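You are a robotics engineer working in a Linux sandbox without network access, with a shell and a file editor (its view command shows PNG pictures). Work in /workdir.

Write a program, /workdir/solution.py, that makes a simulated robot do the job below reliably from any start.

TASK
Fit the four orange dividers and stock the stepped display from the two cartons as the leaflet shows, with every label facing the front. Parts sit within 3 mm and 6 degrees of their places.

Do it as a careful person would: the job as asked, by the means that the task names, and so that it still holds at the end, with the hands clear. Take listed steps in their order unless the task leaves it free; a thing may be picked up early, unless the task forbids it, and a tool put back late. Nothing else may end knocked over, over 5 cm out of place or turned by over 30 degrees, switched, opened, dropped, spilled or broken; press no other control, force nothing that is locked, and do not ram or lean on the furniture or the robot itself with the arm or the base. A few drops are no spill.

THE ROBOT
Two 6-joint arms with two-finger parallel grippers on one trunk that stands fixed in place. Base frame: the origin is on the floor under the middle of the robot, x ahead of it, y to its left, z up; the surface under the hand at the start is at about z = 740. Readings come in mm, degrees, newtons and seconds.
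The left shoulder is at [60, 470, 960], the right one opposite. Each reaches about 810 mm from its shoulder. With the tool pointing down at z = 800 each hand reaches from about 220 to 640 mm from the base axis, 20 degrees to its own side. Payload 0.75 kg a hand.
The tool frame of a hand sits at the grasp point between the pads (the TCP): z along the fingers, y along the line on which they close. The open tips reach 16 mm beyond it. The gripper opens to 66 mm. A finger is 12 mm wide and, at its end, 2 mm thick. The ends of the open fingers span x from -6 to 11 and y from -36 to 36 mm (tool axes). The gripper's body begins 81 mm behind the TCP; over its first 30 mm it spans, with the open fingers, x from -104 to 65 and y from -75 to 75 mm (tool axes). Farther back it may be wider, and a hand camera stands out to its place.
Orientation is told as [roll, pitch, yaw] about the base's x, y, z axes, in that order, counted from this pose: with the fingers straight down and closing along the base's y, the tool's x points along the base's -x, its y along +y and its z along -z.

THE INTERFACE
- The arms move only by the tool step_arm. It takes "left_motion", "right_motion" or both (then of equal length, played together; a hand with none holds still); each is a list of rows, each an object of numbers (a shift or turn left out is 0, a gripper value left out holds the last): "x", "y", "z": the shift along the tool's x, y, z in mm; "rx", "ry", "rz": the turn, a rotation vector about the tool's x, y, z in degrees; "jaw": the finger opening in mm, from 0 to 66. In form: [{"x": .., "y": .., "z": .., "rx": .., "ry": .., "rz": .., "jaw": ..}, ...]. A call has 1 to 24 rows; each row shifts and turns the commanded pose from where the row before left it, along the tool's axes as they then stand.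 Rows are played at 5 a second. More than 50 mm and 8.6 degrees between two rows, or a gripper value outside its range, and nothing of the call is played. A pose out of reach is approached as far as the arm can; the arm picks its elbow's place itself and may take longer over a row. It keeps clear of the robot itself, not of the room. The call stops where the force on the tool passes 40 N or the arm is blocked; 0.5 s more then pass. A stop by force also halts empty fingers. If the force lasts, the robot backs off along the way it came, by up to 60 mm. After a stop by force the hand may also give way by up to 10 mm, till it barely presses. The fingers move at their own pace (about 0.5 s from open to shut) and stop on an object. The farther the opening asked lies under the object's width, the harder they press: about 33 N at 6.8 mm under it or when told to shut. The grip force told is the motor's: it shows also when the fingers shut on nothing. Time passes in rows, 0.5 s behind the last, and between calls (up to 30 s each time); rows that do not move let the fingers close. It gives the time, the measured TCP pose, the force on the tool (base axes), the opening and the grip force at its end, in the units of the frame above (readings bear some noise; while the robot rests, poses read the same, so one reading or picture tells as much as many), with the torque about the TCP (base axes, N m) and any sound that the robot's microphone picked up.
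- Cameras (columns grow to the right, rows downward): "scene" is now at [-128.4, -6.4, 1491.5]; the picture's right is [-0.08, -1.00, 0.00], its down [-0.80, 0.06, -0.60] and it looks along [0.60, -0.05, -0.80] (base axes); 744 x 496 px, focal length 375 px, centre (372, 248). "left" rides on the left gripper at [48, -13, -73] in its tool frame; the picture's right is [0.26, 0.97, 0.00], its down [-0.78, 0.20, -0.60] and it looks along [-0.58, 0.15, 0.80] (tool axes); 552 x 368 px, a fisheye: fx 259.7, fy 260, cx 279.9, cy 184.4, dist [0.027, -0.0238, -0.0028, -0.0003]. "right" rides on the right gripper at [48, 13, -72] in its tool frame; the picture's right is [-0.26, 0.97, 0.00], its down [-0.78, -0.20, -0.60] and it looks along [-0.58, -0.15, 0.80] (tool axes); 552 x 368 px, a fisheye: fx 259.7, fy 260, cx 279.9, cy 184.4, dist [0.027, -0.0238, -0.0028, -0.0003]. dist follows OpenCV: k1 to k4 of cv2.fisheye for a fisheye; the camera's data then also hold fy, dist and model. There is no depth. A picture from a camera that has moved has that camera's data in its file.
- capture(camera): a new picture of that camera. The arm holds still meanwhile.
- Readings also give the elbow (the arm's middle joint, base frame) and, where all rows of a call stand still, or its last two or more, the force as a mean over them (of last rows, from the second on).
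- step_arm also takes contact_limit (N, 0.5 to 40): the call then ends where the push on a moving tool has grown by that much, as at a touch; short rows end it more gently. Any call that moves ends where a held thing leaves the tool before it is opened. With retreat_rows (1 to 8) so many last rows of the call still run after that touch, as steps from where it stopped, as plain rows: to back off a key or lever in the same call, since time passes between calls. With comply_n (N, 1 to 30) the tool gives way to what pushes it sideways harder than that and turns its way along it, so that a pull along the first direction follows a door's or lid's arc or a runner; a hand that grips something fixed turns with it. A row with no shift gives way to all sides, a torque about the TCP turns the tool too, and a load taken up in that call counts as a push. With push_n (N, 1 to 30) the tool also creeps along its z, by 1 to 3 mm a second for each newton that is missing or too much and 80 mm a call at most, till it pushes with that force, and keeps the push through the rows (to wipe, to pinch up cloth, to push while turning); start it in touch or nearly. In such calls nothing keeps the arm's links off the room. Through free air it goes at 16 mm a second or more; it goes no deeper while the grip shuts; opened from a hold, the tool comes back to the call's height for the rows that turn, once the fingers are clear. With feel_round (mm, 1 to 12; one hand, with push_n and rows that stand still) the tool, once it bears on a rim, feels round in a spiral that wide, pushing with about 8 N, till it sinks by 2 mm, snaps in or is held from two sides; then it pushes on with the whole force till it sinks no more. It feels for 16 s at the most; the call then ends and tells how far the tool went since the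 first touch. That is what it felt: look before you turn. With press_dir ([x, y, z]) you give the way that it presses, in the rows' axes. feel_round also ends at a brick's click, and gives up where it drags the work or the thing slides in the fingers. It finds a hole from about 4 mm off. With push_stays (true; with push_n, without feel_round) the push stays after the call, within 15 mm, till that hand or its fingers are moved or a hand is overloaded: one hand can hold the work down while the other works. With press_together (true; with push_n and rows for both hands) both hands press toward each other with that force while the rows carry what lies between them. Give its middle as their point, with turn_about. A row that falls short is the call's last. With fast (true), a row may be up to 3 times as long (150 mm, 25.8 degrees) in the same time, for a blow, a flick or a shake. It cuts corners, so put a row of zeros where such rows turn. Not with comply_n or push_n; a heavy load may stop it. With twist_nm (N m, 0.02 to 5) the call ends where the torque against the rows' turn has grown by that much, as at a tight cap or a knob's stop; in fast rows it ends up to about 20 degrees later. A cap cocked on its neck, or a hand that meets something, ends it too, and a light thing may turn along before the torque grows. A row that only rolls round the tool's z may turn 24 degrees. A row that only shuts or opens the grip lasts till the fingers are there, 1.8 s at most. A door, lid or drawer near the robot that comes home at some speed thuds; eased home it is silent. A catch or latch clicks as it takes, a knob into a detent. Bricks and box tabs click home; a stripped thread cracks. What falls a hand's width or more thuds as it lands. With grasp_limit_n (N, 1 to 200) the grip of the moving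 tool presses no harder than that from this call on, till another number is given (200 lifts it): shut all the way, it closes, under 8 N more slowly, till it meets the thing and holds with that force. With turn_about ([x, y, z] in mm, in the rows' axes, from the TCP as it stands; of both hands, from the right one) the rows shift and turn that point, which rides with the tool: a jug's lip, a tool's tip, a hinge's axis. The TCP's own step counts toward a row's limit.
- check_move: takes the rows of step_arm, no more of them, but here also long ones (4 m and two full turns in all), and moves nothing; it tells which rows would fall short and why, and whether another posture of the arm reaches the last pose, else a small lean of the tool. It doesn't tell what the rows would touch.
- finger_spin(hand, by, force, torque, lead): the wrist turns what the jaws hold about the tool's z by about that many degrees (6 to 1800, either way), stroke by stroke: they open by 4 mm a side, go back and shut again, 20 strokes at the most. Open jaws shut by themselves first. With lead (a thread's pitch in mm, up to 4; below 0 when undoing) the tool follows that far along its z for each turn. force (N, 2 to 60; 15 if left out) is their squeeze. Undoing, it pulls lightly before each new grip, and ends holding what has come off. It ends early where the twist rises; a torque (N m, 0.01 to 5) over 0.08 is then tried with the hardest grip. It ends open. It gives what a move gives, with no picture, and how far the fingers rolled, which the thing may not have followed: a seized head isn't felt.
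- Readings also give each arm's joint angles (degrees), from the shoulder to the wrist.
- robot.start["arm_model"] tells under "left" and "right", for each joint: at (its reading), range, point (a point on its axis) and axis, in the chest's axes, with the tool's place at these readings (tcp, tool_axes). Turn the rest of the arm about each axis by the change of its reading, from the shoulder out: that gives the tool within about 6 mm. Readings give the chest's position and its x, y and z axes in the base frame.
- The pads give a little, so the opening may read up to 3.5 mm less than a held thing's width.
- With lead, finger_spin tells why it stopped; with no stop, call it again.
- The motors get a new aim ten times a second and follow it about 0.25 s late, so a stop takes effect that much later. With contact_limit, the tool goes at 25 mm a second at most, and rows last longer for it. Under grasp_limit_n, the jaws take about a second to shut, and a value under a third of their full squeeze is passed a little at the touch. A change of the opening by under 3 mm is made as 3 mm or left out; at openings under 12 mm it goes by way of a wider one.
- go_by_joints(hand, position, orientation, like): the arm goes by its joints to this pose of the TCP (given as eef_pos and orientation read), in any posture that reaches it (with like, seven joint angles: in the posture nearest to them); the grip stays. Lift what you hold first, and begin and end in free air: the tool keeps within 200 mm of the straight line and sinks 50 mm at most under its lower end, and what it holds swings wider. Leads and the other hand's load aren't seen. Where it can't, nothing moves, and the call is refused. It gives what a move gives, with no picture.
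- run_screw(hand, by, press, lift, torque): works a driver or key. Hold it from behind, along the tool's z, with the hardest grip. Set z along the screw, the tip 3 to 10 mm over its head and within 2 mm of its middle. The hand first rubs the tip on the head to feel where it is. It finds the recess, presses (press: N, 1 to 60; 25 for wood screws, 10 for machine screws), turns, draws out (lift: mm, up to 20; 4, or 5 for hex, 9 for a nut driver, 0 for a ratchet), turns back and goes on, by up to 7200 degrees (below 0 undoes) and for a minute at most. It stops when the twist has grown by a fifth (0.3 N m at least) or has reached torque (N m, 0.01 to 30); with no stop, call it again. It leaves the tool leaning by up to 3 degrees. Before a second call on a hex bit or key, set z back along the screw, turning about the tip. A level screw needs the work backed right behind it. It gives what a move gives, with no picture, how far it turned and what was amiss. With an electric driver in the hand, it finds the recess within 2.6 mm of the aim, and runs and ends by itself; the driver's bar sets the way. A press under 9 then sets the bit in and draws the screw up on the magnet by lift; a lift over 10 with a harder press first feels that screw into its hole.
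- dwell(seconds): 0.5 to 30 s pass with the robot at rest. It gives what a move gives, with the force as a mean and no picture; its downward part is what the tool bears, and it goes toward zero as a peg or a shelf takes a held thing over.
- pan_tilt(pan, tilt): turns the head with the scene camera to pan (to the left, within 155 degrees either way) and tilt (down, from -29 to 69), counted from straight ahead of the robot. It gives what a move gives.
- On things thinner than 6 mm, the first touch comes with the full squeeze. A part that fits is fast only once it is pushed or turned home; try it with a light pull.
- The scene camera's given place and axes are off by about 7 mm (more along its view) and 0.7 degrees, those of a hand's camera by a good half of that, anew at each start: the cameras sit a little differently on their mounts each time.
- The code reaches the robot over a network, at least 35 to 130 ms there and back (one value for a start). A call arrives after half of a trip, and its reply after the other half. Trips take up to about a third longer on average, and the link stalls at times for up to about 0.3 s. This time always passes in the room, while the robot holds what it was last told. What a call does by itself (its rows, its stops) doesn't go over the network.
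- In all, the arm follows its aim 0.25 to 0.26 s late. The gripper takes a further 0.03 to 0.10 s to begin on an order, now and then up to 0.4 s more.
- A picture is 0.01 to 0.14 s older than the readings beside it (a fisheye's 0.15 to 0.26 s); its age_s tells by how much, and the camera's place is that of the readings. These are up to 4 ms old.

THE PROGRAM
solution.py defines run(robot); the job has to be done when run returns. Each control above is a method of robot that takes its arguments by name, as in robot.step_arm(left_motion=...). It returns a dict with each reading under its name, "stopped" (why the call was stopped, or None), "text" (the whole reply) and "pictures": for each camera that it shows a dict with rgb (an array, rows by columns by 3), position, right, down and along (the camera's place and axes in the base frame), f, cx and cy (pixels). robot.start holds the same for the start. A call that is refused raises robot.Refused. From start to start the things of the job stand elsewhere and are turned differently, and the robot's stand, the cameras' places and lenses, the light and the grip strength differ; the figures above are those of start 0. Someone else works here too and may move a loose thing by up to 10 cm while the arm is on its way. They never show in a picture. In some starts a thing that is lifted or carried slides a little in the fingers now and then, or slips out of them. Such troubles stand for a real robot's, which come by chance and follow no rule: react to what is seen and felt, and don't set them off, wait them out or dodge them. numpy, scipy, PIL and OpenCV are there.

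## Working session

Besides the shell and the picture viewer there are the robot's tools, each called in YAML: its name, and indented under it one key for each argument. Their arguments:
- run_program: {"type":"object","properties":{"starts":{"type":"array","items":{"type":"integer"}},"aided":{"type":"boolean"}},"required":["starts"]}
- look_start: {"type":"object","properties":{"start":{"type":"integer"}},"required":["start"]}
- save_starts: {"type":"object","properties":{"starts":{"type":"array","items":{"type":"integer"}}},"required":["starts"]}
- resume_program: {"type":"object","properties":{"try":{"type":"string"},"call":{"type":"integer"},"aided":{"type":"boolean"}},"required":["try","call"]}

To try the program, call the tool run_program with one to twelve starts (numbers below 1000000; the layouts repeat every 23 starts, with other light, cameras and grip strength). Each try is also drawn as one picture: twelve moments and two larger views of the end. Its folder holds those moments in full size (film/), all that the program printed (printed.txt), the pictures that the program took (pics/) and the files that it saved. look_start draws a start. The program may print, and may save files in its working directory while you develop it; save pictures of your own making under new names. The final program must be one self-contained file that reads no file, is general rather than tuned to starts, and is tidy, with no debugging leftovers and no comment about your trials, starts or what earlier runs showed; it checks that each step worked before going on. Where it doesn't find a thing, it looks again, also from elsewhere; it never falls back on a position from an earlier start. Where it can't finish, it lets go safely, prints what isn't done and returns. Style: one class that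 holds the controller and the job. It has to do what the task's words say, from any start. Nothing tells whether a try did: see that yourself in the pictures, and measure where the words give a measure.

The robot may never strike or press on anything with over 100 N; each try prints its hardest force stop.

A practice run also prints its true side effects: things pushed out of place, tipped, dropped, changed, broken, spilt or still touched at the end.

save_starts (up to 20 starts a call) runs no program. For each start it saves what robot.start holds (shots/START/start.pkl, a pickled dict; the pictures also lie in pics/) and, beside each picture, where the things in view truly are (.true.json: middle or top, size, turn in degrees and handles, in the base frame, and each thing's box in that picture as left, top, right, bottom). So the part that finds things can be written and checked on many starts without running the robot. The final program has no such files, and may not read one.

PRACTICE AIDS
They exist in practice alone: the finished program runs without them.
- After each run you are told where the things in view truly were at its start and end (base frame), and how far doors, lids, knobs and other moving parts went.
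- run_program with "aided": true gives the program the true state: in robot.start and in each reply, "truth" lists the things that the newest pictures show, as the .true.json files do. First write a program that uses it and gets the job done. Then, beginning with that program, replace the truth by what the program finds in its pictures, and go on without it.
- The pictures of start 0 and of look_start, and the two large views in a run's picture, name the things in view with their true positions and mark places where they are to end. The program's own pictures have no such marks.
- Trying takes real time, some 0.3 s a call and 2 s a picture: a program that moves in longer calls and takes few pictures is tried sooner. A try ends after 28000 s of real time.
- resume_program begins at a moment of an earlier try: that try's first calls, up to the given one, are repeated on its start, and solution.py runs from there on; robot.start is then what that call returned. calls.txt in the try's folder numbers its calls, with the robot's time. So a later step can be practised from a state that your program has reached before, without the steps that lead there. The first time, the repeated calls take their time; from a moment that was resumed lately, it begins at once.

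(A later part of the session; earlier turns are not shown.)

run_program:
  starts: [131]
  aided: true

```text
start 131: the program ran to its end; ended at 34 s after 396 calls; force stops 0; side effects: none; picture: runs/026_start131/film.png
truly, at the start (base frame, mm): shelf divider middle [364.0, 127.0, 772.0], turned -61.0 degrees; shelf divider middle [388.0, 83.0, 772.0], turned -61.0 degrees; shelf divider middle [413.0, 40.0, 772.0], turned -61.0 degrees; shelf divider middle [437.0, -4.0, 772.0], turned -61.0 degrees; baby talc bottle middle [741.0, 545.0, 828.0], turned -48.0 degrees; baby talc bottle middle [752.0, 451.0, 828.0], turned -133.0 degrees; body spray can middle [639.0, -255.0, 808.0], turned -37.0 degrees; body spray can middle [628.0, -344.0, 808.0], turned -142.0 degrees; blue gel bottle middle [544.0, -334.0, 812.0], turned -27.0 degrees; mint toothpaste box middle [657.0, 489.0, 761.0], turned -79.0 degrees; mint toothpaste box middle [583.0, 479.0, 761.0], turned -88.0 degrees; cotton swab tub middle [555.0, -245.0, 787.0], turned -162.0 degrees; cotton swab tub middle [459.0, -324.0, 787.0], turned -57.0 degrees; school glue bottle middle [470.0, -235.0, 798.0], turned -152.0 degrees; divider rest middle [401.0, 61.0, 752.0], turned -61.0 degrees
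truly, at the end (base frame, mm): shelf divider middle [364.0, 127.0, 772.0], turned -61.0 degrees; shelf divider middle [388.0, 83.0, 772.0], turned -61.0 degrees; shelf divider middle [413.0, 40.0, 772.0], turned -61.0 degrees; shelf divider middle [437.0, -4.0, 772.0], turned -61.0 degrees; baby talc bottle middle [741.0, 545.0, 828.0], turned -48.0 degrees; baby talc bottle middle [752.0, 451.0, 828.0], turned -133.0 degrees; body spray can middle [639.0, -255.0, 808.0], turned -37.0 degrees; body spray can middle [628.0, -344.0, 808.0], turned -142.0 degrees; blue gel bottle middle [544.0, -334.0, 812.0], turned -27.0 degrees; mint toothpaste box middle [657.0, 489.0, 761.0], turned -79.0 degrees; mint toothpaste box middle [583.0, 479.0, 761.0], turned -88.0 degrees; cotton swab tub middle [555.0, -245.0, 787.0], turned -162.0 degrees; cotton swab tub middle [459.0, -324.0, 787.0], turned -57.0 degrees; school glue bottle middle [470.0, -235.0, 798.0], turned -152.0 degrees; divider rest middle [401.0, 61.0, 752.0], turned -61.0 degrees
every row is in reach
right -80 0 0 [210, 210, 195, 180]
right -80 60 0 [240, 240, 225, 210]
right -80 90 0 [240, 240, 225, 195]
right -80 0 24 [270, 255, 195, 180]
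right -80 60 24 ['Nones', '255s', 240, 210]
right -80 90 45 [255, 255, 240, 210]
right -80 0 -15 [195, 195, 195, 180]
right -300 0 0 [240, 210, 195, 195]
right -300 60 0 [255, 240, 225, 210]
right -300 90 0 [240, 240, 225, 165]
right -300 0 24 ['Nones', 'Nones', '270s', '255s']
right -300 60 24 ['Nones', 'Nones', 'Nones', 'Nones']
right -300 90 45 ['Nones', 'Nones', 'Nones', '270s']
right -300 0 -15 [195, 195, 195, 180]
left 0 0 0 [210, 195, 195, 165]
left 0 60 0 [255, 240, 225, 165]
left 0 90 0 [240, 240, 225, 165]
left 0 0 24 [270, 225, 195, 165]
left 0 60 24 [270, 255, 240, 165]
left 0 90 45 [255, 240, 225, 165]
left 0 0 -15 [195, 195, 195, 165]
```

```bash
cd /workdir/w; cat mk.sh; wc -l p[1-8]_*.py; cat p1_geom.py
```

```text
#!/bin/bash
# usage: mk.sh tail.py  -> ../solution.py
cd /workdir/w; cat p[1-8]_*.py "$@" > ../solution.py; python3 -m py_compile ../solution.py && wc -l ../solution.py
   177 p1_geom.py
    97 p2_models.py
    38 p2_sheet.py
    14 p2_tail.py
   156 p3_see.py
   241 p4_fit.py
   137 p4_survey.py
   113 p5_arm.py
    58 p6_plan.py
   325 p7_robot.py
   511 p8_job.py
  1867 total
import base64
from contextlib import suppress
from functools import partial

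import cv2
import numpy as np
from scipy.optimize import linear_sum_assignment
from scipy.sparse.csgraph import dijkstra
from scipy.spatial import ConvexHull
from scipy.spatial.transform import Rotation


class Record:
    """A bundle of named values."""

    def __init__(self, **values):
        vars(self).update(values)


# ------------------------------------------------------------------ poses (mm, degrees)

X, Y, Z = np.eye(3)


def pose(place=(0, 0, 0), turn=(0, 0, 0)):
    """4x4 pose from a place and a rotation vector or matrix."""
    turn = np.asarray(turn, float)
    out = np.eye(4)
    out[:3, :3] = turn if turn.ndim == 2 else cv2.Rodrigues(np.radians(turn))[0]
    out[:3, 3] = place
    return out


def inverse(frame):
    return pose(-frame[:3, 3] @ frame[:3, :3], frame[:3, :3].T)


def carry(frame, points):
    return points @ frame[:3, :3].T + frame[:3, 3]


def shifted(frame, shift):
    return pose(frame[:3, 3] + shift, frame[:3, :3])


def nudged(frame, step, pivot=None):
    """The frame shifted by step[:3] and turned by step[3:] about the pivot, in world axes."""
    pivot = frame[:3, 3] if pivot is None else pivot
    return pose(pivot + step[:3], step[3:]) @ shifted(frame, -pivot)


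def difference(start, goal):
    """The step for which nudged(start, step) is the goal."""
    turn = Rotation.from_matrix(goal[:3, :3] @ start[:3, :3].T).as_rotvec(degrees=True)
    return np.concatenate([goal[:3, 3] - start[:3, 3], turn])


def between(start, goal, share):
    return nudged(start, difference(start, goal) * share)


def heading(frame):
    return np.degrees(np.arctan2(frame[1, 0], frame[0, 0]))


def lean(frame):
    return np.degrees(np.arccos(np.clip(frame[2, 2], -1, 1)))


def wrapped(angle, period=360):
    return (angle + period / 2) % period - period / 2


def norm(vectors):
    return np.linalg.norm(vectors, axis=-1)


def unit(vectors):
    return vectors / (norm(vectors)[..., None] + 1e-12)


# ------------------------------------------------------------------ shapes made of convex solids


def block(xs, ys, zs):
    return np.array([(x, y, z) for x in xs for y in ys for z in zs], float)


def ring(angles, deep, wide, squareness=2.0):
    """Points of an oval; angle 0 is its front, on the -x side."""
    c, s = np.cos(np.radians(angles)), np.sin(np.radians(angles))
    radius = (np.abs(c / deep) ** squareness + np.abs(s / wide) ** squareness) ** (-1 / squareness)
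    return np.stack([-c * radius, -s * radius], -1)


def drum(*levels):
    """Corners of a round solid; each level is its height and the arguments of ring."""
    angles = np.arange(5, 360, 10)
    return np.vstack([np.c_[ring(angles, *size), np.full(len(angles), z)] for z, *size in levels])


def shape(parts, spacing=3.0, shaded=False):
    """Face planes and edge samples of convex solids, each given as (corners, colour).

    The outline of a shaded shape may look lighter or darker than what is behind it.
    """
    planes, samples = [], []
    for index, (corners, _) in enumerate(parts):
        hull = ConvexHull(corners)
        faces = hull.equations
        planes.append(faces[np.unique(faces.round(3) + 0.0, axis=0, return_index=True)[1]])
        for face, (triangle, neighbours) in enumerate(zip(hull.simplices, hull.neighbors)):
            for opposite, other in enumerate(neighbours):
                a, b = corners[np.delete(triangle, opposite)]
                count = round(norm(b - a) / spacing + 0.3)
                if other > face and count and faces[face, :3] @ faces[other, :3] < 0.9995:
                    rest = np.r_[(b - a) / count, faces[face, :3], faces[other, :3], index]
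                    points = a + np.outer((np.arange(count) + 0.5) / count, b - a)
                    samples.append(np.c_[points, np.tile(rest, (count, 1))])
    samples = np.vstack(samples)
    corners = np.vstack([part[0] for part in parts])
    low, high = corners.min(0), corners.max(0)
    return Record(parts=parts, planes=np.vstack(planes).astype(np.float32),
                  firsts=np.cumsum([0] + [len(p) for p in planes[:-1]]),
                  colours=np.array([part[1] for part in parts], float),
                  edge=samples[:, :3], along=samples[:, 3:6], sides=samples[:, 6:12].reshape(-1, 2, 3),
                  owner=samples[:, 12].astype(int), corners=corners, low=low, high=high,
                  middle=(low + high) / 2, radius=norm(corners - (low + high) / 2).max(), shaded=shaded, labels=[], trim=0)


def foot(form, frame):
    """Where a shape would stand if it were let go at this pose: under its origin, at the height of its lowest corner."""
    return np.r_[frame[:2, 3], carry(frame, form.corners)[:, 2].min() - form.low[2]]


def cast(origin, rays, things):
    """For each ray the distance to the first hit, the thing, its solid and its colour."""
    depth = np.full(len(rays), np.inf)
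    which, solid = np.full((2, len(rays)), -1)
    colour = np.tile(WALL, (len(rays), 1))
    for index, thing in enumerate(things):
        form = thing.shape
        start, ways = carry(inverse(thing.pose), origin), rays @ thing.pose[:3, :3]
        ends = (np.array([form.low, form.high])[:, None] - start) / np.where(ways == 0, 1e-9, ways)
        near = np.flatnonzero(np.maximum(ends.min(0).max(1), 0) < ends.max(0).min(1) + 1)
        if not len(near):
            continue
        slope = ways[near].astype(np.float32) @ form.planes[:, :3].T
        slope[slope == 0] = 1e-9
        reach = -(form.planes @ np.r_[start, 1]).astype(np.float32) / slope
        enter = np.maximum.reduceat(np.where(slope < 0, reach, -np.inf), form.firsts, axis=1)
        leave = np.minimum.reduceat(np.where(slope > 0, reach, np.inf), form.firsts, axis=1)
        enter[(enter > leave) | (enter <= 0)] = np.inf
        first, distance = enter.argmin(1), enter.min(1)
        closer = distance < depth[near]
        hit = near[closer]
        depth[hit], which[hit], solid[hit] = distance[closer], index, first[closer]
        colour[hit] = form.colours[first[closer]]
    return depth, which, solid, colour


def gaps(points, things, far=40.0):
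    """How far each point is from the nearest of the things, up to far; negative inside."""
    gap = np.full(len(points), far)
    low, high = points.min(0) - far, points.max(0) + far
    for thing in things:
        form = thing.shape
        middle = carry(thing.pose, form.middle)
        if norm(middle - np.clip(middle, low, high)) > form.radius:
            continue
        local = (points - thing.pose[:3, 3]) @ thing.pose[:3, :3]
        outside = np.maximum(np.maximum(form.low - local, local - form.high), 0)
        near = np.flatnonzero(np.einsum('nk,nk->n', outside, outside) < far ** 2)
        if len(near):
            height = local[near].astype(np.float32) @ form.planes[:, :3].T + form.planes[:, 3]
            gap[near] = np.minimum(gap[near], np.maximum.reduceat(height, form.firsts, axis=1).min(1))
    return gap
```

```bash
cd /workdir/w; cat p2_models.py | cut -c1-200; wc -c p2_sheet.py; cat p2_tail.py | cut -c1-200; cat p3_see.py
```

```text
# ------------------------------------------------------------------ what the things look like

TABLE = 740.0
LENS_RADIUS, GAMMA = 272, 2.4
WHITE, WALL, WOOD, BLACK = (1, 1, 1), (0.82, 0.82, 0.78), (0.75, 0.62, 0.47), (0.17, 0.17, 0.17)
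TEAL, YELLOW, SLATE = (0.22, 0.47, 0.52), (0.98, 0.92, 0.5), (0.42, 0.46, 0.5)
ORANGE, CARD, PALE = (0.85, 0.3, 0.15), (0.62, 0.46, 0.3), (0.93, 0.91, 0.9)
SAGE, BLUE, MINT, PLUM = (0.5, 0.63, 0.38), (0.4, 0.7, 0.95), (0.85, 0.92, 0.6), (0.45, 0.3, 0.48)

# Display frame: the middle of its front bottom edge, x into its depth, y to the left.
FRONT, BACK = (48.8, 11), (136.8, 45)
SLOTS, SLOT_DEPTH = (31.6, -126.9), 13.3
BACK_LIP = (97.4, 58.4)
REST_PITCH = 50


def display_shape():
    inner = (-213.6, 213.6)
    parts = [(block(xs, inner, (0, top)), WHITE) for xs, top in (
        ((0, 9.4), 24.5), ((9.4, 88), FRONT[1]), ((88, BACK_LIP[0]), BACK_LIP[1]),
        ((BACK_LIP[0], 175.8), BACK[1]), ((175.8, 185.4), 118.6))]
    for ys in ((213.6, 223.2), (-223.2, -213.6)):
        parts += [(block((0, 88), ys, (0, 38.7)), WHITE), (block((88, 185.4), ys, (0, 72.8)), WHITE)]
    for x, low, high, inset in ((0, -0.8, 24.5, 2.6), (88, 45.2, 58.4, 0.9), (175.8, 77.9, 118.6, 0)):
        parts.append((block((x - 0.05, x), inner, (low, high)), TEAL))
        for y in (123.9, -47, -171.1) if inset else ():
            parts.append((block((x - 0.1, x - 0.05), (y - 19.2, y + 19.2), (low + inset, high - inset)), YELLOW))
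    for y in SLOTS:
        for (x, floor), top in ((FRONT, 24.1), (BACK, 58.3)):
            parts.append((block((x - 38.75, x + 38.75), (y - 6.5, y + 6.5), (floor, top)), SLATE))
            parts.append((block((x - 35.9, x + 35.9), (y - 3.9, y + 3.9), (top, top + 0.03)), BLACK))
    return shape(parts, 4)


def finger_shape(side):
    tip = np.array([(6.1, 0, 17.2), (-3.9, 0, 17.3), (5.6, 2, 18.2), (-6, 2, 17), (13, 7, -35), (16.2, 24.2, -33.6),
                    (-29.4, 7.1, -54), (-30, 26, -53), (1.6, 7.1, -53.2)])
    root = np.array([(x, y, z) for y in (8.1, 26.3) for x, z in (
        (12, -33), (20.6, -39.5), (24.5, -44.5), (25, -49.8), (16, -60), (12.5, -79.4), (-30, -80), (-33.8, -56.6))])
    return shape([(tip * [1, side, 1], BLACK), (root * [1, side, 1], BLACK)], 2)


def rest_shape():
    return shape([(block((-40, 40), (-95, 95), (0, 4)), CARD)]
                 + [(block((-38, 38), (y - 6, y + 6), (4, 24)), CARD) for y in REST_PITCH * np.arange(-1.5, 2)], 4)


def carton_shape():
    xs, ys = (-135, 135), (-100, 100)
    return shape([(block(xs, ys, (0, 4)), CARD)]
                 + [(block(wall, ys, (0, 35)), CARD) for wall in ((-135, -131), (131, 135))]
                 + [(block(xs, wall, (0, 35)), CARD) for wall in ((-100, -96), (96, 100))], 5)


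DISPLAY, REST, CARTON = display_shape(), rest_shape(), carton_shape()
DIVIDER = shape([(block((-34, 34), (-2, 2), (0, 48)), ORANGE)], 2, True)
COLLAR = shape([(block((-44, 44), (-11, 11), (0, 26)), CARD)], 100)
# The table, the leaflet's shelf, the leaflet, and the shelf's shadow.
FURNITURE = shape([(block((-320, 450), (-690, 690), (-30, 0)), WOOD), (block((245, 420), (-305, 305), (130, 155)), WHITE),
                   (block((270, 420), (-230, 230), (155, 500)), WHITE), (block((190, 450), (-340, 340), (-1, 0.1)), CARD)], 100)
# The room that the robot keeps for its own base.
BASE = Record(shape=shape([(block((-300, 210), (-700, 700), (700, 828)), BLACK)], 200), pose=pose())
TALC = shape([(drum((3, 20, 34, 3.1), (6, 23.9, 35, 3.1), (124.2, 23.9, 35, 3.1), (140.2, 16.2, 23.4, 2.7)), PALE),
              (drum((140.2, 20, 20), (146.3, 20, 20)), SAGE), (drum((146.3, 22.1, 22.1), (166.6, 22.1, 22.1)), SAGE)], 2.5, True)
CAN = shape([(drum((2, 23.7, 23.7), (76, 23.7, 23.7)), BLACK), (drum((76, 24.4, 24.4), (127.7, 24.4, 24.4)), BLACK)], 2.5, True)
GEL = shape([(drum((3, 25, 25), (91.9, 25.8, 25.8), (115.5, 11.9, 11.9)), BLUE),
             (drum((115.5, 12, 12), (119.3, 12, 12)), PALE), (drum((119.3, 14.9, 14.9), (136.1, 14.9, 14.9)), PALE)], 2.5, True)
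TUB = shape([(drum((3, 25.6, 25.6), (6, 27.7, 27.7), (54.5, 27.7, 27.7), (68.2, 22.1, 22.1)), PALE),
             (drum((68.2, 23, 23), (73.9, 23, 23)), PALE), (drum((73.9, 25.5, 25.5), (85.5, 25.5, 25.5)), PALE)], 2.5, True)
GLUE = shape([(drum((2.5, 13.8, 18), (7, 16.1, 21.4), (63.4, 16.1, 21.4), (75.2, 8.9, 8.9)), PALE),
              (drum((75.2, 9.7, 9.7), (91.1, 9.7, 9.7)), PALE),
              (drum((91.1, 7.9, 7.9), (96.5, 6.5, 6.5), (108.9, 2.3, 2.3)), PALE)], 2.5, True)
BOX = shape([(block(xs, (-72.8, 72.8), zs), colour) for xs, zs, colour in (
    ((-19.9, 19.9), (0, 4.3), PLUM), ((-19.9, 19.9), (4.3, 34), MINT), ((-19.9, -15.4), (34, 34.03), PLUM))], 2.5, True)
FINGERS = {side: finger_shape(side) for side in (1, -1)}
MOUNTS = {'left': pose((48, -13, -71.7), (-31.2, -24.02, 72.44)),
          'right': pose((48, 13, -71.7), (-25.76, -33.46, 100.77))}


def wrapper(size, angles, heights):
    """The points of a label that is wrapped round an oval, about one to the millimetre."""
    count = round(np.radians(angles[1] - angles[0]) * (size[0] + size[1]) / 2)
    line = ring(np.linspace(*angles, count), *size)
    return np.array([np.c_[line, np.full(count, z)] for z in range(heights[1], heights[0], -1)])


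def panel(corner, down, rows):
    """The points of a flat label as wide as the toothpaste box."""
    return corner - Y * np.arange(142)[:, None] + down * np.arange(rows)[:, None, None]


LABEL_POINTS = ((TALC, wrapper((23.9, 35, 3.1), (-58, 58), (6, 120))), (CAN, wrapper((24.4, 24.4), (-75, 55), (7, 83)) * [0.975, 0.975, 1]),
                (GEL, wrapper((25.9, 25.9), (-95, 95), (6, 76))), (TUB, wrapper((27.7, 27.7), (-85, 150), (8, 56))),
                (GLUE, wrapper((16.2, 21.6), (-80, 80), (6, 52))),
                (BOX, panel((18.5, 70.5, 34), -X, 38)), (BOX, panel((-19.9, 70.5, 32.5), -Z, 30)))
4451 p2_sheet.py


def attach_labels():
    sheet = cv2.imdecode(np.frombuffer(base64.b64decode(LABEL_SHEET), np.uint8), cv2.IMREAD_GRAYSCALE)
    for form, points in LABEL_POINTS:
        rows, columns = points.shape[:2]
        normals = unit(np.cross(np.gradient(points, axis=0), np.gradient(points, axis=1)))
        form.labels.append(Record(points=points, normals=normals, ink=sheet[:rows, :columns] / 255))
        if form is CAN:
            form.labels.append(Record(points=points * [-1, -1, 1], normals=normals * [-1, -1, 1], ink=form.labels[0].ink))
        sheet = sheet[rows:]


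attach_labels()
# ------------------------------------------------------------------ pictures


def make_view(picture, frame=None):
    """A picture with its lens and the pose of its camera."""
    if frame is None:
        axes = np.array([picture['right'], picture['down'], picture['along']]).T
        frame = pose(picture['position'], Rotation.from_matrix(axes).as_matrix())
    image = np.asarray(picture['rgb'], np.float32)
    view = Record(image=image, light=(image / 255) ** GAMMA, pose=frame, guess=frame, dist=picture.get('dist'), blockers=[],
                  focal=np.array([picture['f'], picture.get('fy', picture['f'])]),
                  centre=np.array([picture['cx'], picture['cy']]), free=np.zeros(image.shape[:2], np.uint8))
    view.free[3:-3, 3:-3] = 1
    view.grey = np.log(cv2.GaussianBlur(image.mean(2), (0, 0), 0.6) + 15)
    if view.dist is not None:
        rows, columns = np.indices(view.free.shape)
        view.free[np.hypot(columns - view.centre[0], rows - view.centre[1]) > LENS_RADIUS] = 0
    return view


def bend(view, angle):
    return 1 + sum(k * angle ** (2 * n + 2) for n, k in enumerate(view.dist))


def project(view, points):
    local = (points - view.pose[:3, 3]) @ view.pose[:3, :3]
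    if view.dist is None:
        return local[..., :2] / np.maximum(local[..., 2:], 1) * view.focal + view.centre
    off = norm(local[..., :2]) + 1e-9
    angle = np.minimum(np.arctan2(off, local[..., 2]), 1.45)
    return local[..., :2] * (angle * bend(view, angle) / off)[..., None] * view.focal + view.centre


def rays_of(view, pixels):
    flat = (pixels - view.centre) / view.focal
    if view.dist is not None:
        angle = off = norm(flat) + 1e-9
        for _ in range(5):
            angle = np.minimum(off / bend(view, angle), 1.45)
        flat = flat * (np.tan(angle) / off)[..., None]
    return unit(np.concatenate([flat, np.ones_like(flat[..., :1])], -1)) @ view.pose[:3, :3].T


def lookup(image, pixels, method=cv2.INTER_LINEAR):
    """The image's values at any array of pixels; zero outside of it."""
    flat = np.asarray(pixels, np.float32).reshape(-1, 2)
    padded = np.resize(flat, (len(flat) // 1024 + 1, 1024, 2))
    values = cv2.remap(image, padded, None, method).reshape(-1, *image.shape[2:])
    return values[:len(flat)].reshape(*pixels.shape[:-1], *image.shape[2:])


def is_free(view, pixels):
    return lookup(view.free, pixels, cv2.INTER_NEAREST) > 0


def pixel_rates(view, points, pivot):
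    """How the points' pixels move with each of the six numbers of a nudge: (points, 2, 6)."""
    base = project(view, points)
    shift = np.stack([project(view, points + 0.05 * axis) - base for axis in (X, Y, Z)], -1) / 0.05
    return np.concatenate([shift, np.radians(np.cross((points - pivot)[:, None], shift))], -1)


def outline(view, thing, others):
    """The samples of the thing's edges that should show as a change of colour or, at a crease, of shade."""
    form, eye = thing.shape, view.pose[:3, 3]
    facing = np.einsum('nsk,nk->ns', form.sides, carry(inverse(thing.pose), eye) - form.edge) > 0
    crease = facing.all(1) & (form.sides.prod(1).sum(1) < 0.3) & form.shaded
    index = np.flatnonzero((facing[:, 0] != facing[:, 1]) | crease)
    index = index[is_free(view, project(view, carry(thing.pose, form.edge[index])))]
    if not len(index):
        return Record(index=index)

    def moved(by):
        return project(view, carry(thing.pose, form.edge[index] + by))

    pixels = moved(0)
    along = (moved(0.1 * form.along[index]) - pixels) * 10
    normals = unit(along[:, ::-1] * [-1, 1])
    normals *= np.sign(((moved(0.1 * form.sides[index].sum(1)) - pixels) * normals).sum(1))[:, None]
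    probes = pixels + np.array([-2, -0.3, 0.3, 2])[:, None, None] * normals
    _, which, solid, colour = cast(eye, rays_of(view, probes.reshape(-1, 2)), [thing] + others)
    which, solid, colour = which.reshape(4, -1), solid.reshape(4, -1), colour.reshape(4, -1, 3)
    distinct = (norm(colour[2] - colour[1]) > 0.15) | (form.shaded & (which[2] != 0)) | (crease[index] & (solid[2] == solid[1]))
    keep = ((which[1] == 0) & (solid[1] == form.owner[index]) & distinct
            & (norm(colour[0] - colour[1]) < 0.15) & (norm(colour[3] - colour[2]) < 0.15))
    return Record(index=index[keep], normals=normals[keep], inside=colour[1, keep], outside=colour[2, keep],
                  length=np.minimum(norm(along[keep]), 6), shaded=form.shaded)


def find_edges(view, pixels, marks, reach):
    """Looks along the marks' normals for their change of colour: offsets in pixels, and which were found."""
    steps = np.arange(-reach - 1.5, reach + 1.6, 0.5)
    sideways = np.array([-1.2, 0, 1.2])[:, None, None, None] * (marks.normals[:, ::-1] * [-1, 1])[:, None]
    probes = pixels[:, None] + steps[:, None] * marks.normals[:, None] + sideways
    profile = lookup(view.light, probes, cv2.INTER_CUBIC).mean(0)
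    rise = (profile[:, 4:] + 2 * profile[:, 3:-1] - 2 * profile[:, 1:-3] - profile[:, :-4]) / 4
    change = marks.outside ** GAMMA - marks.inside ** GAMMA
    expected = norm(change) / norm(marks.outside ** GAMMA + marks.inside ** GAMMA)
    slope = np.einsum('nsc,nc->ns', rise, unit(change))
    if marks.shaded:
        trust = np.minimum(expected, 0.6)[:, None]
        slope, expected = trust * slope + (1 - trust) * norm(rise), expected / 2
    steps, light = steps[3:-3], norm(profile[:, 3:-3]) + 0.01
    peaks = (slope[:, 1:-1] >= slope[:, :-2]) & (slope[:, 1:-1] >= slope[:, 2:])
    best = (peaks * slope[:, 1:-1] / light ** 0.6 * np.exp(-0.5 * (steps / reach) ** 2)).argmax(1)
    rows = np.arange(len(best))
    before, peak, after = (slope[rows, best + k] for k in range(3))
    offsets = steps[best] + np.clip(0.25 * (before - after) / (before - 2 * peak + after - 1e-12), -0.5, 0.5)
    return offsets, peaks[rows, best] & (peak / light[rows, best] > np.maximum(0.045, 0.13 * expected))


def spread(*spans):
    """Every combination of the given values, one in each row."""
    return np.stack(np.meshgrid(*spans, indexing='ij'), -1).reshape(-1, len(spans))


def edge_scores(view, thing, others, options, blur):
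    """How well the thing's outline meets the picture's edges at each of many poses near its own."""
    marks = outline(view, thing, others)
    if not len(marks.index):
        return np.zeros(len(options))
    few = slice(None, None, len(marks.index) // 250 + 1)
    pixels = project(view, thing.shape.edge[marks.index[few]] @ options[:, :3, :3].transpose(0, 2, 1) + options[:, None, :3, 3])
    image = np.log(cv2.GaussianBlur(view.image, (0, 0), blur) + 12)
    step, other = (lookup(image, pixels + blur * way) - lookup(image, pixels - blur * way)
                   for way in (marks.normals[few], marks.normals[few, ::-1] * [-1, 1]))
    change = np.log((marks.outside + 0.06) / (marks.inside + 0.06))[few]
    agreement = np.tanh(4 * np.einsum('mnc,nc->mn', step, change) / (norm(change) ** 2 + 0.3))
    if marks.shaded:
        trust = np.minimum(norm(change) / 2, 0.6)
        agreement = trust * agreement + (1 - trust) * (np.tanh(4 * norm(step)) - np.tanh(4 * norm(other)))
    return agreement * is_free(view, pixels) @ marks.length[few] / marks.length[few].sum()


def depth_map(view, things):
    """The distance to the nearest of the things at or beside every fourth pixel."""
    height, width = view.free.shape
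    pixels = spread(np.arange(0, height + 3, 4), np.arange(0, width + 3, 4))[:, ::-1]
    depth = cast(view.pose[:3, 3], rays_of(view, pixels), things)[0].reshape((height + 6) // 4, -1)
    return cv2.erode(np.minimum(depth, 1e4).astype(np.float32), np.ones((3, 3)))


def label_in_view(view, frame, label, depth):
    """The label's points, their pixels and how well each is seen."""
    points = carry(frame, label.points)
    pixels, sight = project(view, points), view.pose[:3, 3] - points
    facing = (label.normals @ frame[:3, :3].T * unit(sight)).sum(-1)
    clear = is_free(view, pixels) & (lookup(depth, pixels / 4, cv2.INTER_NEAREST) > norm(sight) - 3)
    return points, pixels, (np.clip((facing - 0.2) / 0.25, 0, 1) * clear).astype(np.float32)


def band(layers, weight, blur):
    """The layers without their grain and without their shading."""
    stack = np.dstack([layers * weight[..., None], weight + 1e-4]).astype(np.float32)
    fine, broad = (cv2.GaussianBlur(stack, (0, 0), sigma) for sigma in (blur, 3.5 + blur))
    return fine[..., :-1] / fine[..., -1:] - broad[..., :-1] / broad[..., -1:]
```

```bash
cd /workdir/w; cat p4_fit.py p4_survey.py
```

```text
# ------------------------------------------------------------------ fitting poses to pictures


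def firmness(*spreads):
    """The information matrix of a nudge whose six numbers have these standard deviations."""
    return np.diag(1 / np.square(spreads))


def edge_evidence(view, thing, marks, reach):
    """Normal equations for a nudge of the thing that brings its edges onto those in the picture."""
    points = carry(thing.pose, (thing.shape.edge + thing.shape.trim)[marks.index])
    offsets, found = find_edges(view, project(view, points), marks, reach)
    rates = np.einsum('nk,nkj->nj', marks.normals, pixel_rates(view, points, thing.pose[:3, 3]))
    scale = max(0.45, reach / 4)
    weights = found / (1 + (offsets / scale) ** 2) ** 2 * marks.length / 25 / scale ** 2
    agreement = found / (1 + (offsets / max(scale, marks.shaded)) ** 2) ** 2
    return rates.T @ (rates * weights[:, None]), rates.T @ (weights * offsets), agreement @ marks.length, marks.length.sum()


def likeness(ink, seen, weight):
    """The correlation of a label with what is seen of it, and the ratio of their strengths."""
    ink_power, seen_power = (weight * ink ** 2).sum() + 1e-6, (weight * seen ** 2).sum() + 1e-6
    return (weight * ink * seen).sum() / np.sqrt(ink_power * seen_power), np.sqrt(seen_power / ink_power), ink_power


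def label_score(view, frame, form, depth, blur=1.3):
    """How surely the labels show at this pose: correlation, less for a scrap of a label."""
    best = 0
    for label in form.labels:
        _, pixels, weight = label_in_view(view, frame, label, depth)
        if weight.sum() > 150:
            ink, seen = np.moveaxis(band(np.dstack([label.ink, lookup(view.grey, pixels)]), weight, blur), -1, 0)
            correlation, _, power = likeness(ink, seen, weight)
            best = max(best, correlation * power / (power + 1))
    return best


def label_evidence(view, thing, depth, reach):
    """Normal equations for a nudge of the thing that brings its labels onto those in the picture."""
    matrix, vector, blur = np.zeros((6, 6)), np.zeros(6), max(0.8, reach / 4)
    for label in thing.shape.labels:
        points, pixels, weight = label_in_view(view, thing.pose, label, depth)
        if weight.sum() < 150:
            continue
        slope = np.dstack([lookup(view.grey, pixels + step) - lookup(view.grey, pixels - step) for step in np.eye(2) / 2])
        rates = pixel_rates(view, points.reshape(-1, 3), thing.pose[:3, 3]).reshape(*slope.shape, 6)
        layers = np.dstack([label.ink, lookup(view.grey, pixels), np.einsum('hwk,hwkj->hwj', slope, rates)])
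        layers, weight = band(layers, weight, blur).reshape(-1, 8), weight.ravel()
        correlation, gain, _ = likeness(layers[:, 0], layers[:, 1], weight)
        if correlation > 0.35:
            misses, rates = gain * layers[:, 0] - layers[:, 1], layers[:, 2:]
            noise = np.average(misses ** 2, weights=weight)
            weight = weight / (1 + misses ** 2 / (9 * noise)) / (noise * 250 * blur ** 2)
            matrix += rates.T @ (rates * weight[:, None])
            vector += rates.T @ (weight * misses)
    return matrix, vector


def as_camera_nudge(view, thing):
    """The nudge of the thing that looks the same as a nudge of the camera: 6x6."""
    out = -np.eye(6)
    out[:3, 3:] = np.radians(np.cross(np.eye(3), view.pose[:3, 3] - thing.pose[:3, 3])).T
    return out


def around(thing, view, scenery):
    return [other for other in scenery + view.blockers if other is not thing]


def fit(views, shown, loose, scenery, reaches, labels=True):
    """Moves the cameras and the loose things until the shown things match the pictures.

    Each of them is tied to its .guess by its .firm. The shown things get a .match from 0 to 1.
    """
    movers = views + loose
    pairs = [Record(view=view, thing=thing) for thing in shown for view in views]
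    for pair in pairs:
        pair.others = around(pair.thing, pair.view, scenery)
        pair.depth = depth_map(pair.view, pair.others) if labels and pair.thing.shape.labels else None
    for turn, reach in enumerate(reaches):
        matrix, vector = np.zeros((6 * len(movers),) * 2), np.zeros(6 * len(movers))
        for thing in shown:
            thing.agreed = thing.seen = 0
        for pair in pairs:
            view, thing = pair.view, pair.thing
            if turn == 0 or reach != reaches[turn - 1] or thing.shape.shaded:
                pair.marks = outline(view, thing, pair.others)
            if not len(pair.marks.index):
                continue
            normal, right, agreed, seen = edge_evidence(view, thing, pair.marks, reach)
            thing.agreed, thing.seen = thing.agreed + agreed, thing.seen + seen
            if pair.depth is not None:
                more = label_evidence(view, thing, pair.depth, reach)
                normal, right = normal + more[0], right + more[1]
            link = np.hstack([as_camera_nudge(view, thing) * (mover is view) + np.eye(6) * (mover is thing)
                              for mover in movers])
            matrix += link.T @ normal @ link
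            vector += link.T @ right
        spans = [slice(6 * place, 6 * place + 6) for place in range(len(movers))]
        for mover, span in zip(movers, spans):
            mover.evidence = matrix[span, span].copy()
            matrix[span, span] += mover.firm
            vector[span] += mover.firm @ difference(mover.pose, mover.guess)
        doubt = np.linalg.inv(matrix)
        for mover, span in zip(movers, spans):
            mover.pose, mover.doubt = nudged(mover.pose, doubt[span] @ vector), doubt[span, span]
    for thing in shown:
        thing.match = thing.agreed / (thing.seen + 20)


def steady(view):
    """A copy of the view whose camera a fit leaves where it is."""
    return Record(**{**vars(view), 'guess': view.pose, 'firm': 1e6 * np.eye(6)})


def turned(frame, angle):
    return frame @ pose(turn=Z * angle)


def peaks(scores, places, apart, count):
    """The indices of the best scores whose places lie apart."""
    scores, chosen = scores.copy(), []
    while len(chosen) < count and np.isfinite(scores.max()):
        chosen.append(scores.argmax())
        scores[norm(places - places[chosen[-1]]) < apart] = -np.inf
    return chosen


def locate(view, thing, scenery, span, rise, any_heading):
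    """The best fit of a standing thing within span of its place and about rise of its height, as a new record."""
    form, others = thing.shape, around(thing, view, scenery)
    depth, camera = depth_map(view, others) if form.labels else None, steady(view)
    scenery = [other for other in scenery if other is not thing]
    shifts = spread(*[np.linspace(-span, span, 2 * round(span / 1.8) + 1)] * 2, (-rise, 0, rise))
    oval = form in (TALC, GLUE)
    options, scores = [], []
    for turn in (0,) if not any_heading else (0, 180) if form is BOX else range(0, 180, 20) if oval else (0,):
        trial = Record(shape=form, pose=turned(thing.pose, turn))
        options += [shifted(trial.pose, shift) for shift in shifts]
        scores += list(edge_scores(view, trial, others, np.array(options[-len(shifts):]), 2.5))
    places = np.c_[np.array(options)[:, :2, 3], 6 * np.array(options)[:, :2, 0]]
    starts = [options[index] for index in peaks(np.array(scores), places, 4, 5)]
    trials = []
    for start in starts[:1] + [thing.pose] + starts[1:]:
        trial = Record(shape=form, pose=start, guess=pose(thing.pose[:3, 3], start[:3, :3]),
                       firm=firmness(span / 3, span / 3, rise, *((3, 1.5) if form is DIVIDER else (0.2, 0.2)), 8))
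        fit([camera], [trial], [trial], scenery, (5, 4, 3, 3), labels=False)
        if form.labels and form is not BOX:
            turns = np.arange(-12, 13, 3)
            turns = turns if not any_heading else np.r_[turns, turns + 180] if oval else range(0, 360, 4)
            score, turn = max((label_score(view, turned(trial.pose, turn), form, depth, 1.8), turn) for turn in turns)
            if score > 0.4:
                trial.pose, trial.guess = turned(trial.pose, turn), turned(trial.guess, turn)
        fit([camera], [trial], [trial], scenery, (4, 3, 3, 2, 2))
        trial.label = label_score(view, trial.pose, form, depth)
        trials.append(trial)
        if trial.match > 0.65 and trial.label > 0.7:
            break
    return max(trials, key=lambda trial: trial.match + trial.label)


def fit_held(view, form, start, grip, scenery, spreads, reaches):
    """The fit of a held thing whose shift and turn about the grip have these spreads: ahead, across the fingers, up."""
    across = view.tool[:3, 1]
    ahead = unit(np.cross(across, start[:3, 2]))
    about_grip = np.eye(6)
    about_grip[:3, 3:] = np.radians(np.cross(np.eye(3), grip - start[:3, 3])).T
    link = np.kron(np.eye(2), [ahead, across, np.cross(ahead, across)]) @ about_grip
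    trial = Record(shape=form, pose=start, guess=start, firm=link.T @ firmness(*spreads) @ link)
    fit([steady(view)], [trial], [trial], scenery, reaches)
    return trial


def portrait(view, thing, scenery):
    """A copy of the thing's shape with the very outline and looks that it has in this picture."""
    form, eye, others = Record(**vars(thing.shape)), view.pose[:3, 3], around(thing, view, scenery)
    marks = outline(view, thing, others)
    if len(marks.index):
        points = carry(thing.pose, form.edge[marks.index])
        offsets, found = find_edges(view, project(view, points), marks, 5)
        rates = np.einsum('nk,nkj->nj', marks.normals, pixel_rates(view, points, eye)[..., :3]) @ thing.pose[:3, :3]
        near = found * np.exp(-norm(form.edge[:, None] - form.edge[marks.index]) ** 2 / 30)
        form.trim = near @ (rates * (offsets / norm(rates) ** 2)[:, None]) / (near.sum(1, keepdims=True) + 0.05)
    height, width = view.free.shape
    pixels = spread(np.arange(0, height, 2.0), np.arange(0, width, 2.0))[:, ::-1]
    rays = rays_of(view, pixels)
    depth, which = cast(eye, rays, [thing] + others)[:2]
    inside = cv2.erode(np.uint8((which == 0) & is_free(view, pixels)).reshape(height // 2, -1), np.ones((7, 7)))
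    left, top, wide, high = cv2.boundingRect(inside)
    if inside.sum() > 900:
        layers = np.c_[carry(inverse(thing.pose), eye + rays * np.minimum(depth, 400)[:, None]),
                       -rays @ thing.pose[:3, :3] * inside.reshape(-1, 1), lookup(view.grey, pixels)]
        layers = layers.reshape(*inside.shape, 7)[top:top + high, left:left + wide]
        form.labels = [Record(points=layers[..., :3], normals=layers[..., 3:6], ink=layers[..., 6])]
    return form


def locate_held(view, thing, scenery):
    """The best fit of a held thing's portrait, as a new record; it is sought widely unless it sits as it did."""
    form, grip, across = thing.portrait, carry(view.tool, thing.grasp.contact), view.tool[:3, 1]
    others = scenery + view.blockers
    depth = depth_map(view, others)

    def settled(start, spreads, reaches):
        trial = fit_held(view, form, start, grip, scenery, spreads, reaches)
        trial.label = label_score(view, trial.pose, form, depth)
        trial.score = trial.match + trial.label
        return trial

    thin = thing.shape is DIVIDER
    trials = [settled(thing.pose, (0.5, 0.4, 0.7, 1, 0.5, 1) if thin else (1.5, 0.5, 1.5, 1.5, 2.5, 1.2), (5, 4, 3, 2, 2))]
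    if thing.shape is BOX:
        squaring = np.degrees(np.cross(thing.pose[:3, 0], across)) * np.sign(thing.pose[:3, 0] @ across)
        trials += [settled(nudged(thing.pose, np.r_[0, 0, 0, share * squaring], grip), (1.5, 2, 2, 4, 2.5, 2), (7, 5, 4, 3, 2, 2))
                   for share in (0.3, 0.8)]
    if max(trial.label for trial in trials) < 0.8:
        shifts = spread(range(-6, 7, 3), range(-18, 4, 3)) @ [unit(np.cross(across, Z)), Z]
        options, scores = [], []
        for swing in range(-40, 101, 5) if thin else range(-20, 21, 4):
            swung = Record(shape=form, pose=nudged(thing.pose, np.r_[0, 0, 0, swing * across], grip))
            options += [shifted(swung.pose, shift) for shift in shifts]
            scores += list(edge_scores(view, swung, others, np.array(options[-len(shifts):]), 4))
        options = np.array(options)
        for index in peaks(np.array(scores), (options[:, :3] @ [[30, -30], [0, 0], [0, 0], [1, 1]]).reshape(-1, 6), 8, 4):
            trials.append(settled(options[index], (2, 0.5, 2, 1, 3, 1), (9, 9, 6, 6, 4, 3, 2, 2)))
    trials[0].score += 0.15 if thin else 0.05
    return max(trials, key=lambda trial: trial.score)


def likely_displays(view, options):
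    """Of many poses of the display, three apart whose teal strips lie best on teal in the picture."""
    red, green, blue = np.moveaxis(cv2.GaussianBlur(view.image, (0, 0), 0.7) + 6, -1, 0)
    teal = np.clip((np.log(np.minimum(green, 1.1 * blue) / red) - 0.1) / 0.3, 0, 1) * view.free
    teal = cv2.GaussianBlur(teal, (0, 0), 1 if view.dist is None else 3)
    ys = np.r_[np.linspace(-205, 205, 24), -235, -222, 222, 235]
    points = np.array([(x, y, z) for x, z in ((0, 6), (0, 18), (88.6, 52), (176.9, 84), (176.9, 112)) for y in ys])
    pixels = project(view, points @ options[:, :3, :3].transpose(0, 2, 1) + options[:, None, :3, 3])
    scores = lookup(teal, pixels) @ np.where(np.abs(points[:, 1]) < 214, 1, -1)
    return options[peaks(scores, pixels.reshape(len(options), -1) / np.sqrt(len(points)), 8, 3)]


# ------------------------------------------------------------------ finding things by their colours

# For each colour the logs of red over green, blue over green and green, less the table's; then their spreads.
TINTS = {WOOD: (0, 0, 0, 0.03, 0.04, 0.16), CARD: (0.07, -0.07, -0.45, 0.04, 0.05, 0.2),
         PALE: (-0.12, 0.18, 0.2, 0.04, 0.05, 0.22), WHITE: (-0.12, 0.18, 0.15, 0.04, 0.05, 0.3),
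         BLACK: (-0.09, 0.2, -1.35, 0.1, 0.16, 0.3), SAGE: (-0.25, -0.08, 0, 0.04, 0.05, 0.2),
         BLUE: (-0.52, 0.4, -0.05, 0.15, 0.07, 0.3), MINT: (-0.15, -0.02, 0.1, 0.04, 0.06, 0.3),
         ORANGE: (0.6, -0.27, -0.7, 0.12, 0.12, 0.3), PLUM: (-0.05, 0.15, -0.5, 0.1, 0.15, 0.4)}


def patches(form, count=1200):
    """Points spread evenly over a shape's surface, each with its normal (as long as its area) and its tint."""
    hulls = [ConvexHull(corners) for corners, _ in form.parts]
    triangles = np.vstack([hull.points[hull.simplices] for hull in hulls])
    normals = np.vstack([hull.equations[:, :3] for hull in hulls])
    tints = np.repeat([list(TINTS).index(colour) for _, colour in form.parts], [hull.nsimplex for hull in hulls])
    sides = triangles[:, 1:] - triangles[:, :1]
    areas = np.cumsum(norm(np.cross(sides[:, 0], sides[:, 1])) / 2)
    draws = np.arange(count)[:, None] * [0.8191725, 0.6710436, 0.5497005] % 1
    face = np.searchsorted(areas, draws[:, 0] * areas[-1])
    shares = np.where(draws[:, 1:].sum(1, keepdims=True) > 1, 1 - draws[:, 1:], draws[:, 1:])
    points = triangles[face, 0] + np.einsum('ns,nsk->nk', shares, sides[face])
    bare = gaps(points + normals[face] / 2, [Record(shape=form, pose=pose())]) > 0
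    return Record(points=points[bare], normals=normals[face[bare]] * areas[-1] / count, tints=tints[face[bare]])


class Canvas:
    """A view, and how well the things put into it so far explain each of its pixels."""

    def __init__(self, view, scenery):
        self.view, self.eye = view, view.pose[:3, 3]
        self.rays = rays_of(view, spread(*map(np.arange, view.free.shape))[:, ::-1])
        depth, _, _, colour = cast(self.eye, self.rays, scenery + view.blockers)
        red, green, blue = np.log(cv2.GaussianBlur(view.image, (0, 0), 0.6) + 10).reshape(-1, 3).T
        looks, on_table = np.c_[red - green, blue - green, green], (colour == WOOD).all(1)
        looks -= np.median(looks[on_table & (view.free.ravel() > 0)], 0)
        self.agreement = np.array([1 / (1 + (norm((looks - tint[:3]) / tint[3:]) ** 2 / 6) ** 2) for tint in TINTS.values()])
        self.ground = np.where(view.free.ravel(), depth, 0), self.explained(colour, np.arange(len(depth)))
        self.layers = {}
        self.paint()

    def explained(self, colours, pixels):
        out = np.full(len(pixels), 0.8)
        for colour, agreement in zip(TINTS, self.agreement):
            alike = (colours == colour).all(1)
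            out[alike] = agreement[pixels[alike]]
        return out

    def paint(self):
        self.depth, self.current = (layer.copy() for layer in self.ground)
        for pixels, depth, explained in self.layers.values():
            front = depth < self.depth[pixels]
            self.depth[pixels[front]], self.current[pixels[front]] = depth[front], explained[front]

    def add(self, thing):
        middle = carry(thing.pose, thing.shape.middle) - self.eye
        pixels = np.flatnonzero(self.rays @ middle > np.sqrt(max(middle @ middle - thing.shape.radius ** 2, 0)))
        depth, _, _, colour = cast(self.eye, self.rays[pixels], [thing])
        self.layers[thing] = pixels, depth, self.explained(colour, pixels)
        self.paint()

    def remove(self, thing):
        if self.layers.pop(thing, None):
            self.paint()

    def gains(self, surface, options, count):
        """By how many square millimetres a thing at each of the poses would explain the picture better."""
        points, normals, tints = surface.points[:count], surface.normals[:count], surface.tints[:count]
        eyes = np.einsum('mi,mij->mj', self.eye - options[:, :3, 3], options[:, :3, :3])
        distance = norm(eyes[:, None] - points)
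        areas = np.maximum(eyes @ normals.T - (points * normals).sum(1), 0) / distance
        pixels = project(self.view, points @ options[:, :3, :3].transpose(0, 2, 1) + options[:, None, :3, 3])
        height, width = self.view.free.shape
        index = np.clip(pixels.round().astype(int), 0, (width - 1, height - 1)) @ (1, width)
        gain = (self.agreement[tints, index] - self.current[index]) * (distance < self.depth[index] + 3)
        return (gain * areas).sum(1) * len(surface.points) / len(points)


def stood(form, places, floors):
    """Poses of a thing that stands at each x, y and heading on what is there; a divider stands in a slot."""
    sky, table = np.array([500, 0, 1e5]), floors[0].pose[2, 3]
    rays = unit(np.c_[places[:, :2], np.full(len(places), table)] - sky)
    heights = np.maximum(sky[2] + rays[:, 2] * cast(sky, rays, [] if form in (CARTON, REST) else floors)[0], table)
    out = np.tile(np.eye(4), (len(places), 1, 1))
    out[:, :3, :3] = Rotation.from_rotvec(places[:, 2:] * Z, degrees=True).as_matrix()
    out[:, :3, 3] = np.c_[places[:, :2], np.maximum(heights - SLOT_DEPTH, table + 7) if form is DIVIDER else heights]
    return out


def best_stand(canvases, form, scenery, near=None):
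    """The thing that explains the pictures best by its colours and its edges, anywhere on the table or near a pose."""
    surface, round_one, pitch = patches(form), form in ROUND, max(6, form.radius / 10)
    floors = [other for other in scenery if other.shape in (DISPLAY, CARTON) or getattr(other, 'home', False)]

    def gains(options):
        return sum(canvas.gains(surface, options, 900000 // len(options)) for canvas in canvases)

    if near is None:
        places = spread(np.arange(230, 860, pitch), floors[0].pose[1, 3] + np.arange(-660, 660, pitch), [0])
        places = places[np.argsort(-gains(stood(form, places, floors)))[:300]]
        places = (places[:, None] + spread([0], [0], [0] if round_one else range(-90, 90, 15))).reshape(-1, 3)
        starts = places[peaks(gains(stood(form, places, floors)), places * [1, 1, pitch / 12], 3 * pitch, 5)]
    else:
        starts = [(*near[:2, 3], heading(near) + turn) for turn in (range(0, 180, 45) if form in (TALC, GLUE) else [0])]
    trials = []
    for place in starts:
        for step in (8, 5, 3, 1.5):
            places = place + step * spread((0, -1, 1), (0, -1, 1), [0] if round_one else (0, -1, 1))
            place = places[gains(stood(form, places, floors)).argmax()]
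        start = stood(form, place[None], floors)[0]
        trial = Record(shape=form, pose=start, guess=start, firm=firmness(3, 3, 0.01, 0.01, 0.01, 0.01 if round_one else 5))
        fit([steady(canvas.view) for canvas in canvases], [trial], [trial], scenery, (3, 2), labels=False)
        trial.gain, trial.known, trial.home = gains(trial.pose[None])[0], False, False
        trials.append(trial)
    return max(trials, key=lambda trial: trial.gain * (0.5 + trial.match * form.shaded))


def find_things(views, forms, scenery):
    """One thing for each of the forms: sought twice in the first view, then fitted to all of them.

    A thing that explains little is sought anew in all the views.
    """
    canvases, found = [Canvas(view, scenery) for view in views], [None] * len(forms)
    for used, anywhere in ((canvases[:1], True), (canvases[:1], True), (canvases, False)):
        for index, form in enumerate(forms):
            old, found[index] = found[index], None
            others = scenery + [*filter(None, found)]
            for canvas in canvases:
                canvas.remove(old)
            found[index] = best_stand(used, form, others, None if anywhere else old.pose)
            if len(used) > 1 and found[index].gain < 0.06 * form.radius ** 2 * len(used):
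                found[index] = best_stand(used, form, others)
            for canvas in canvases:
                canvas.add(found[index])
    return found
```

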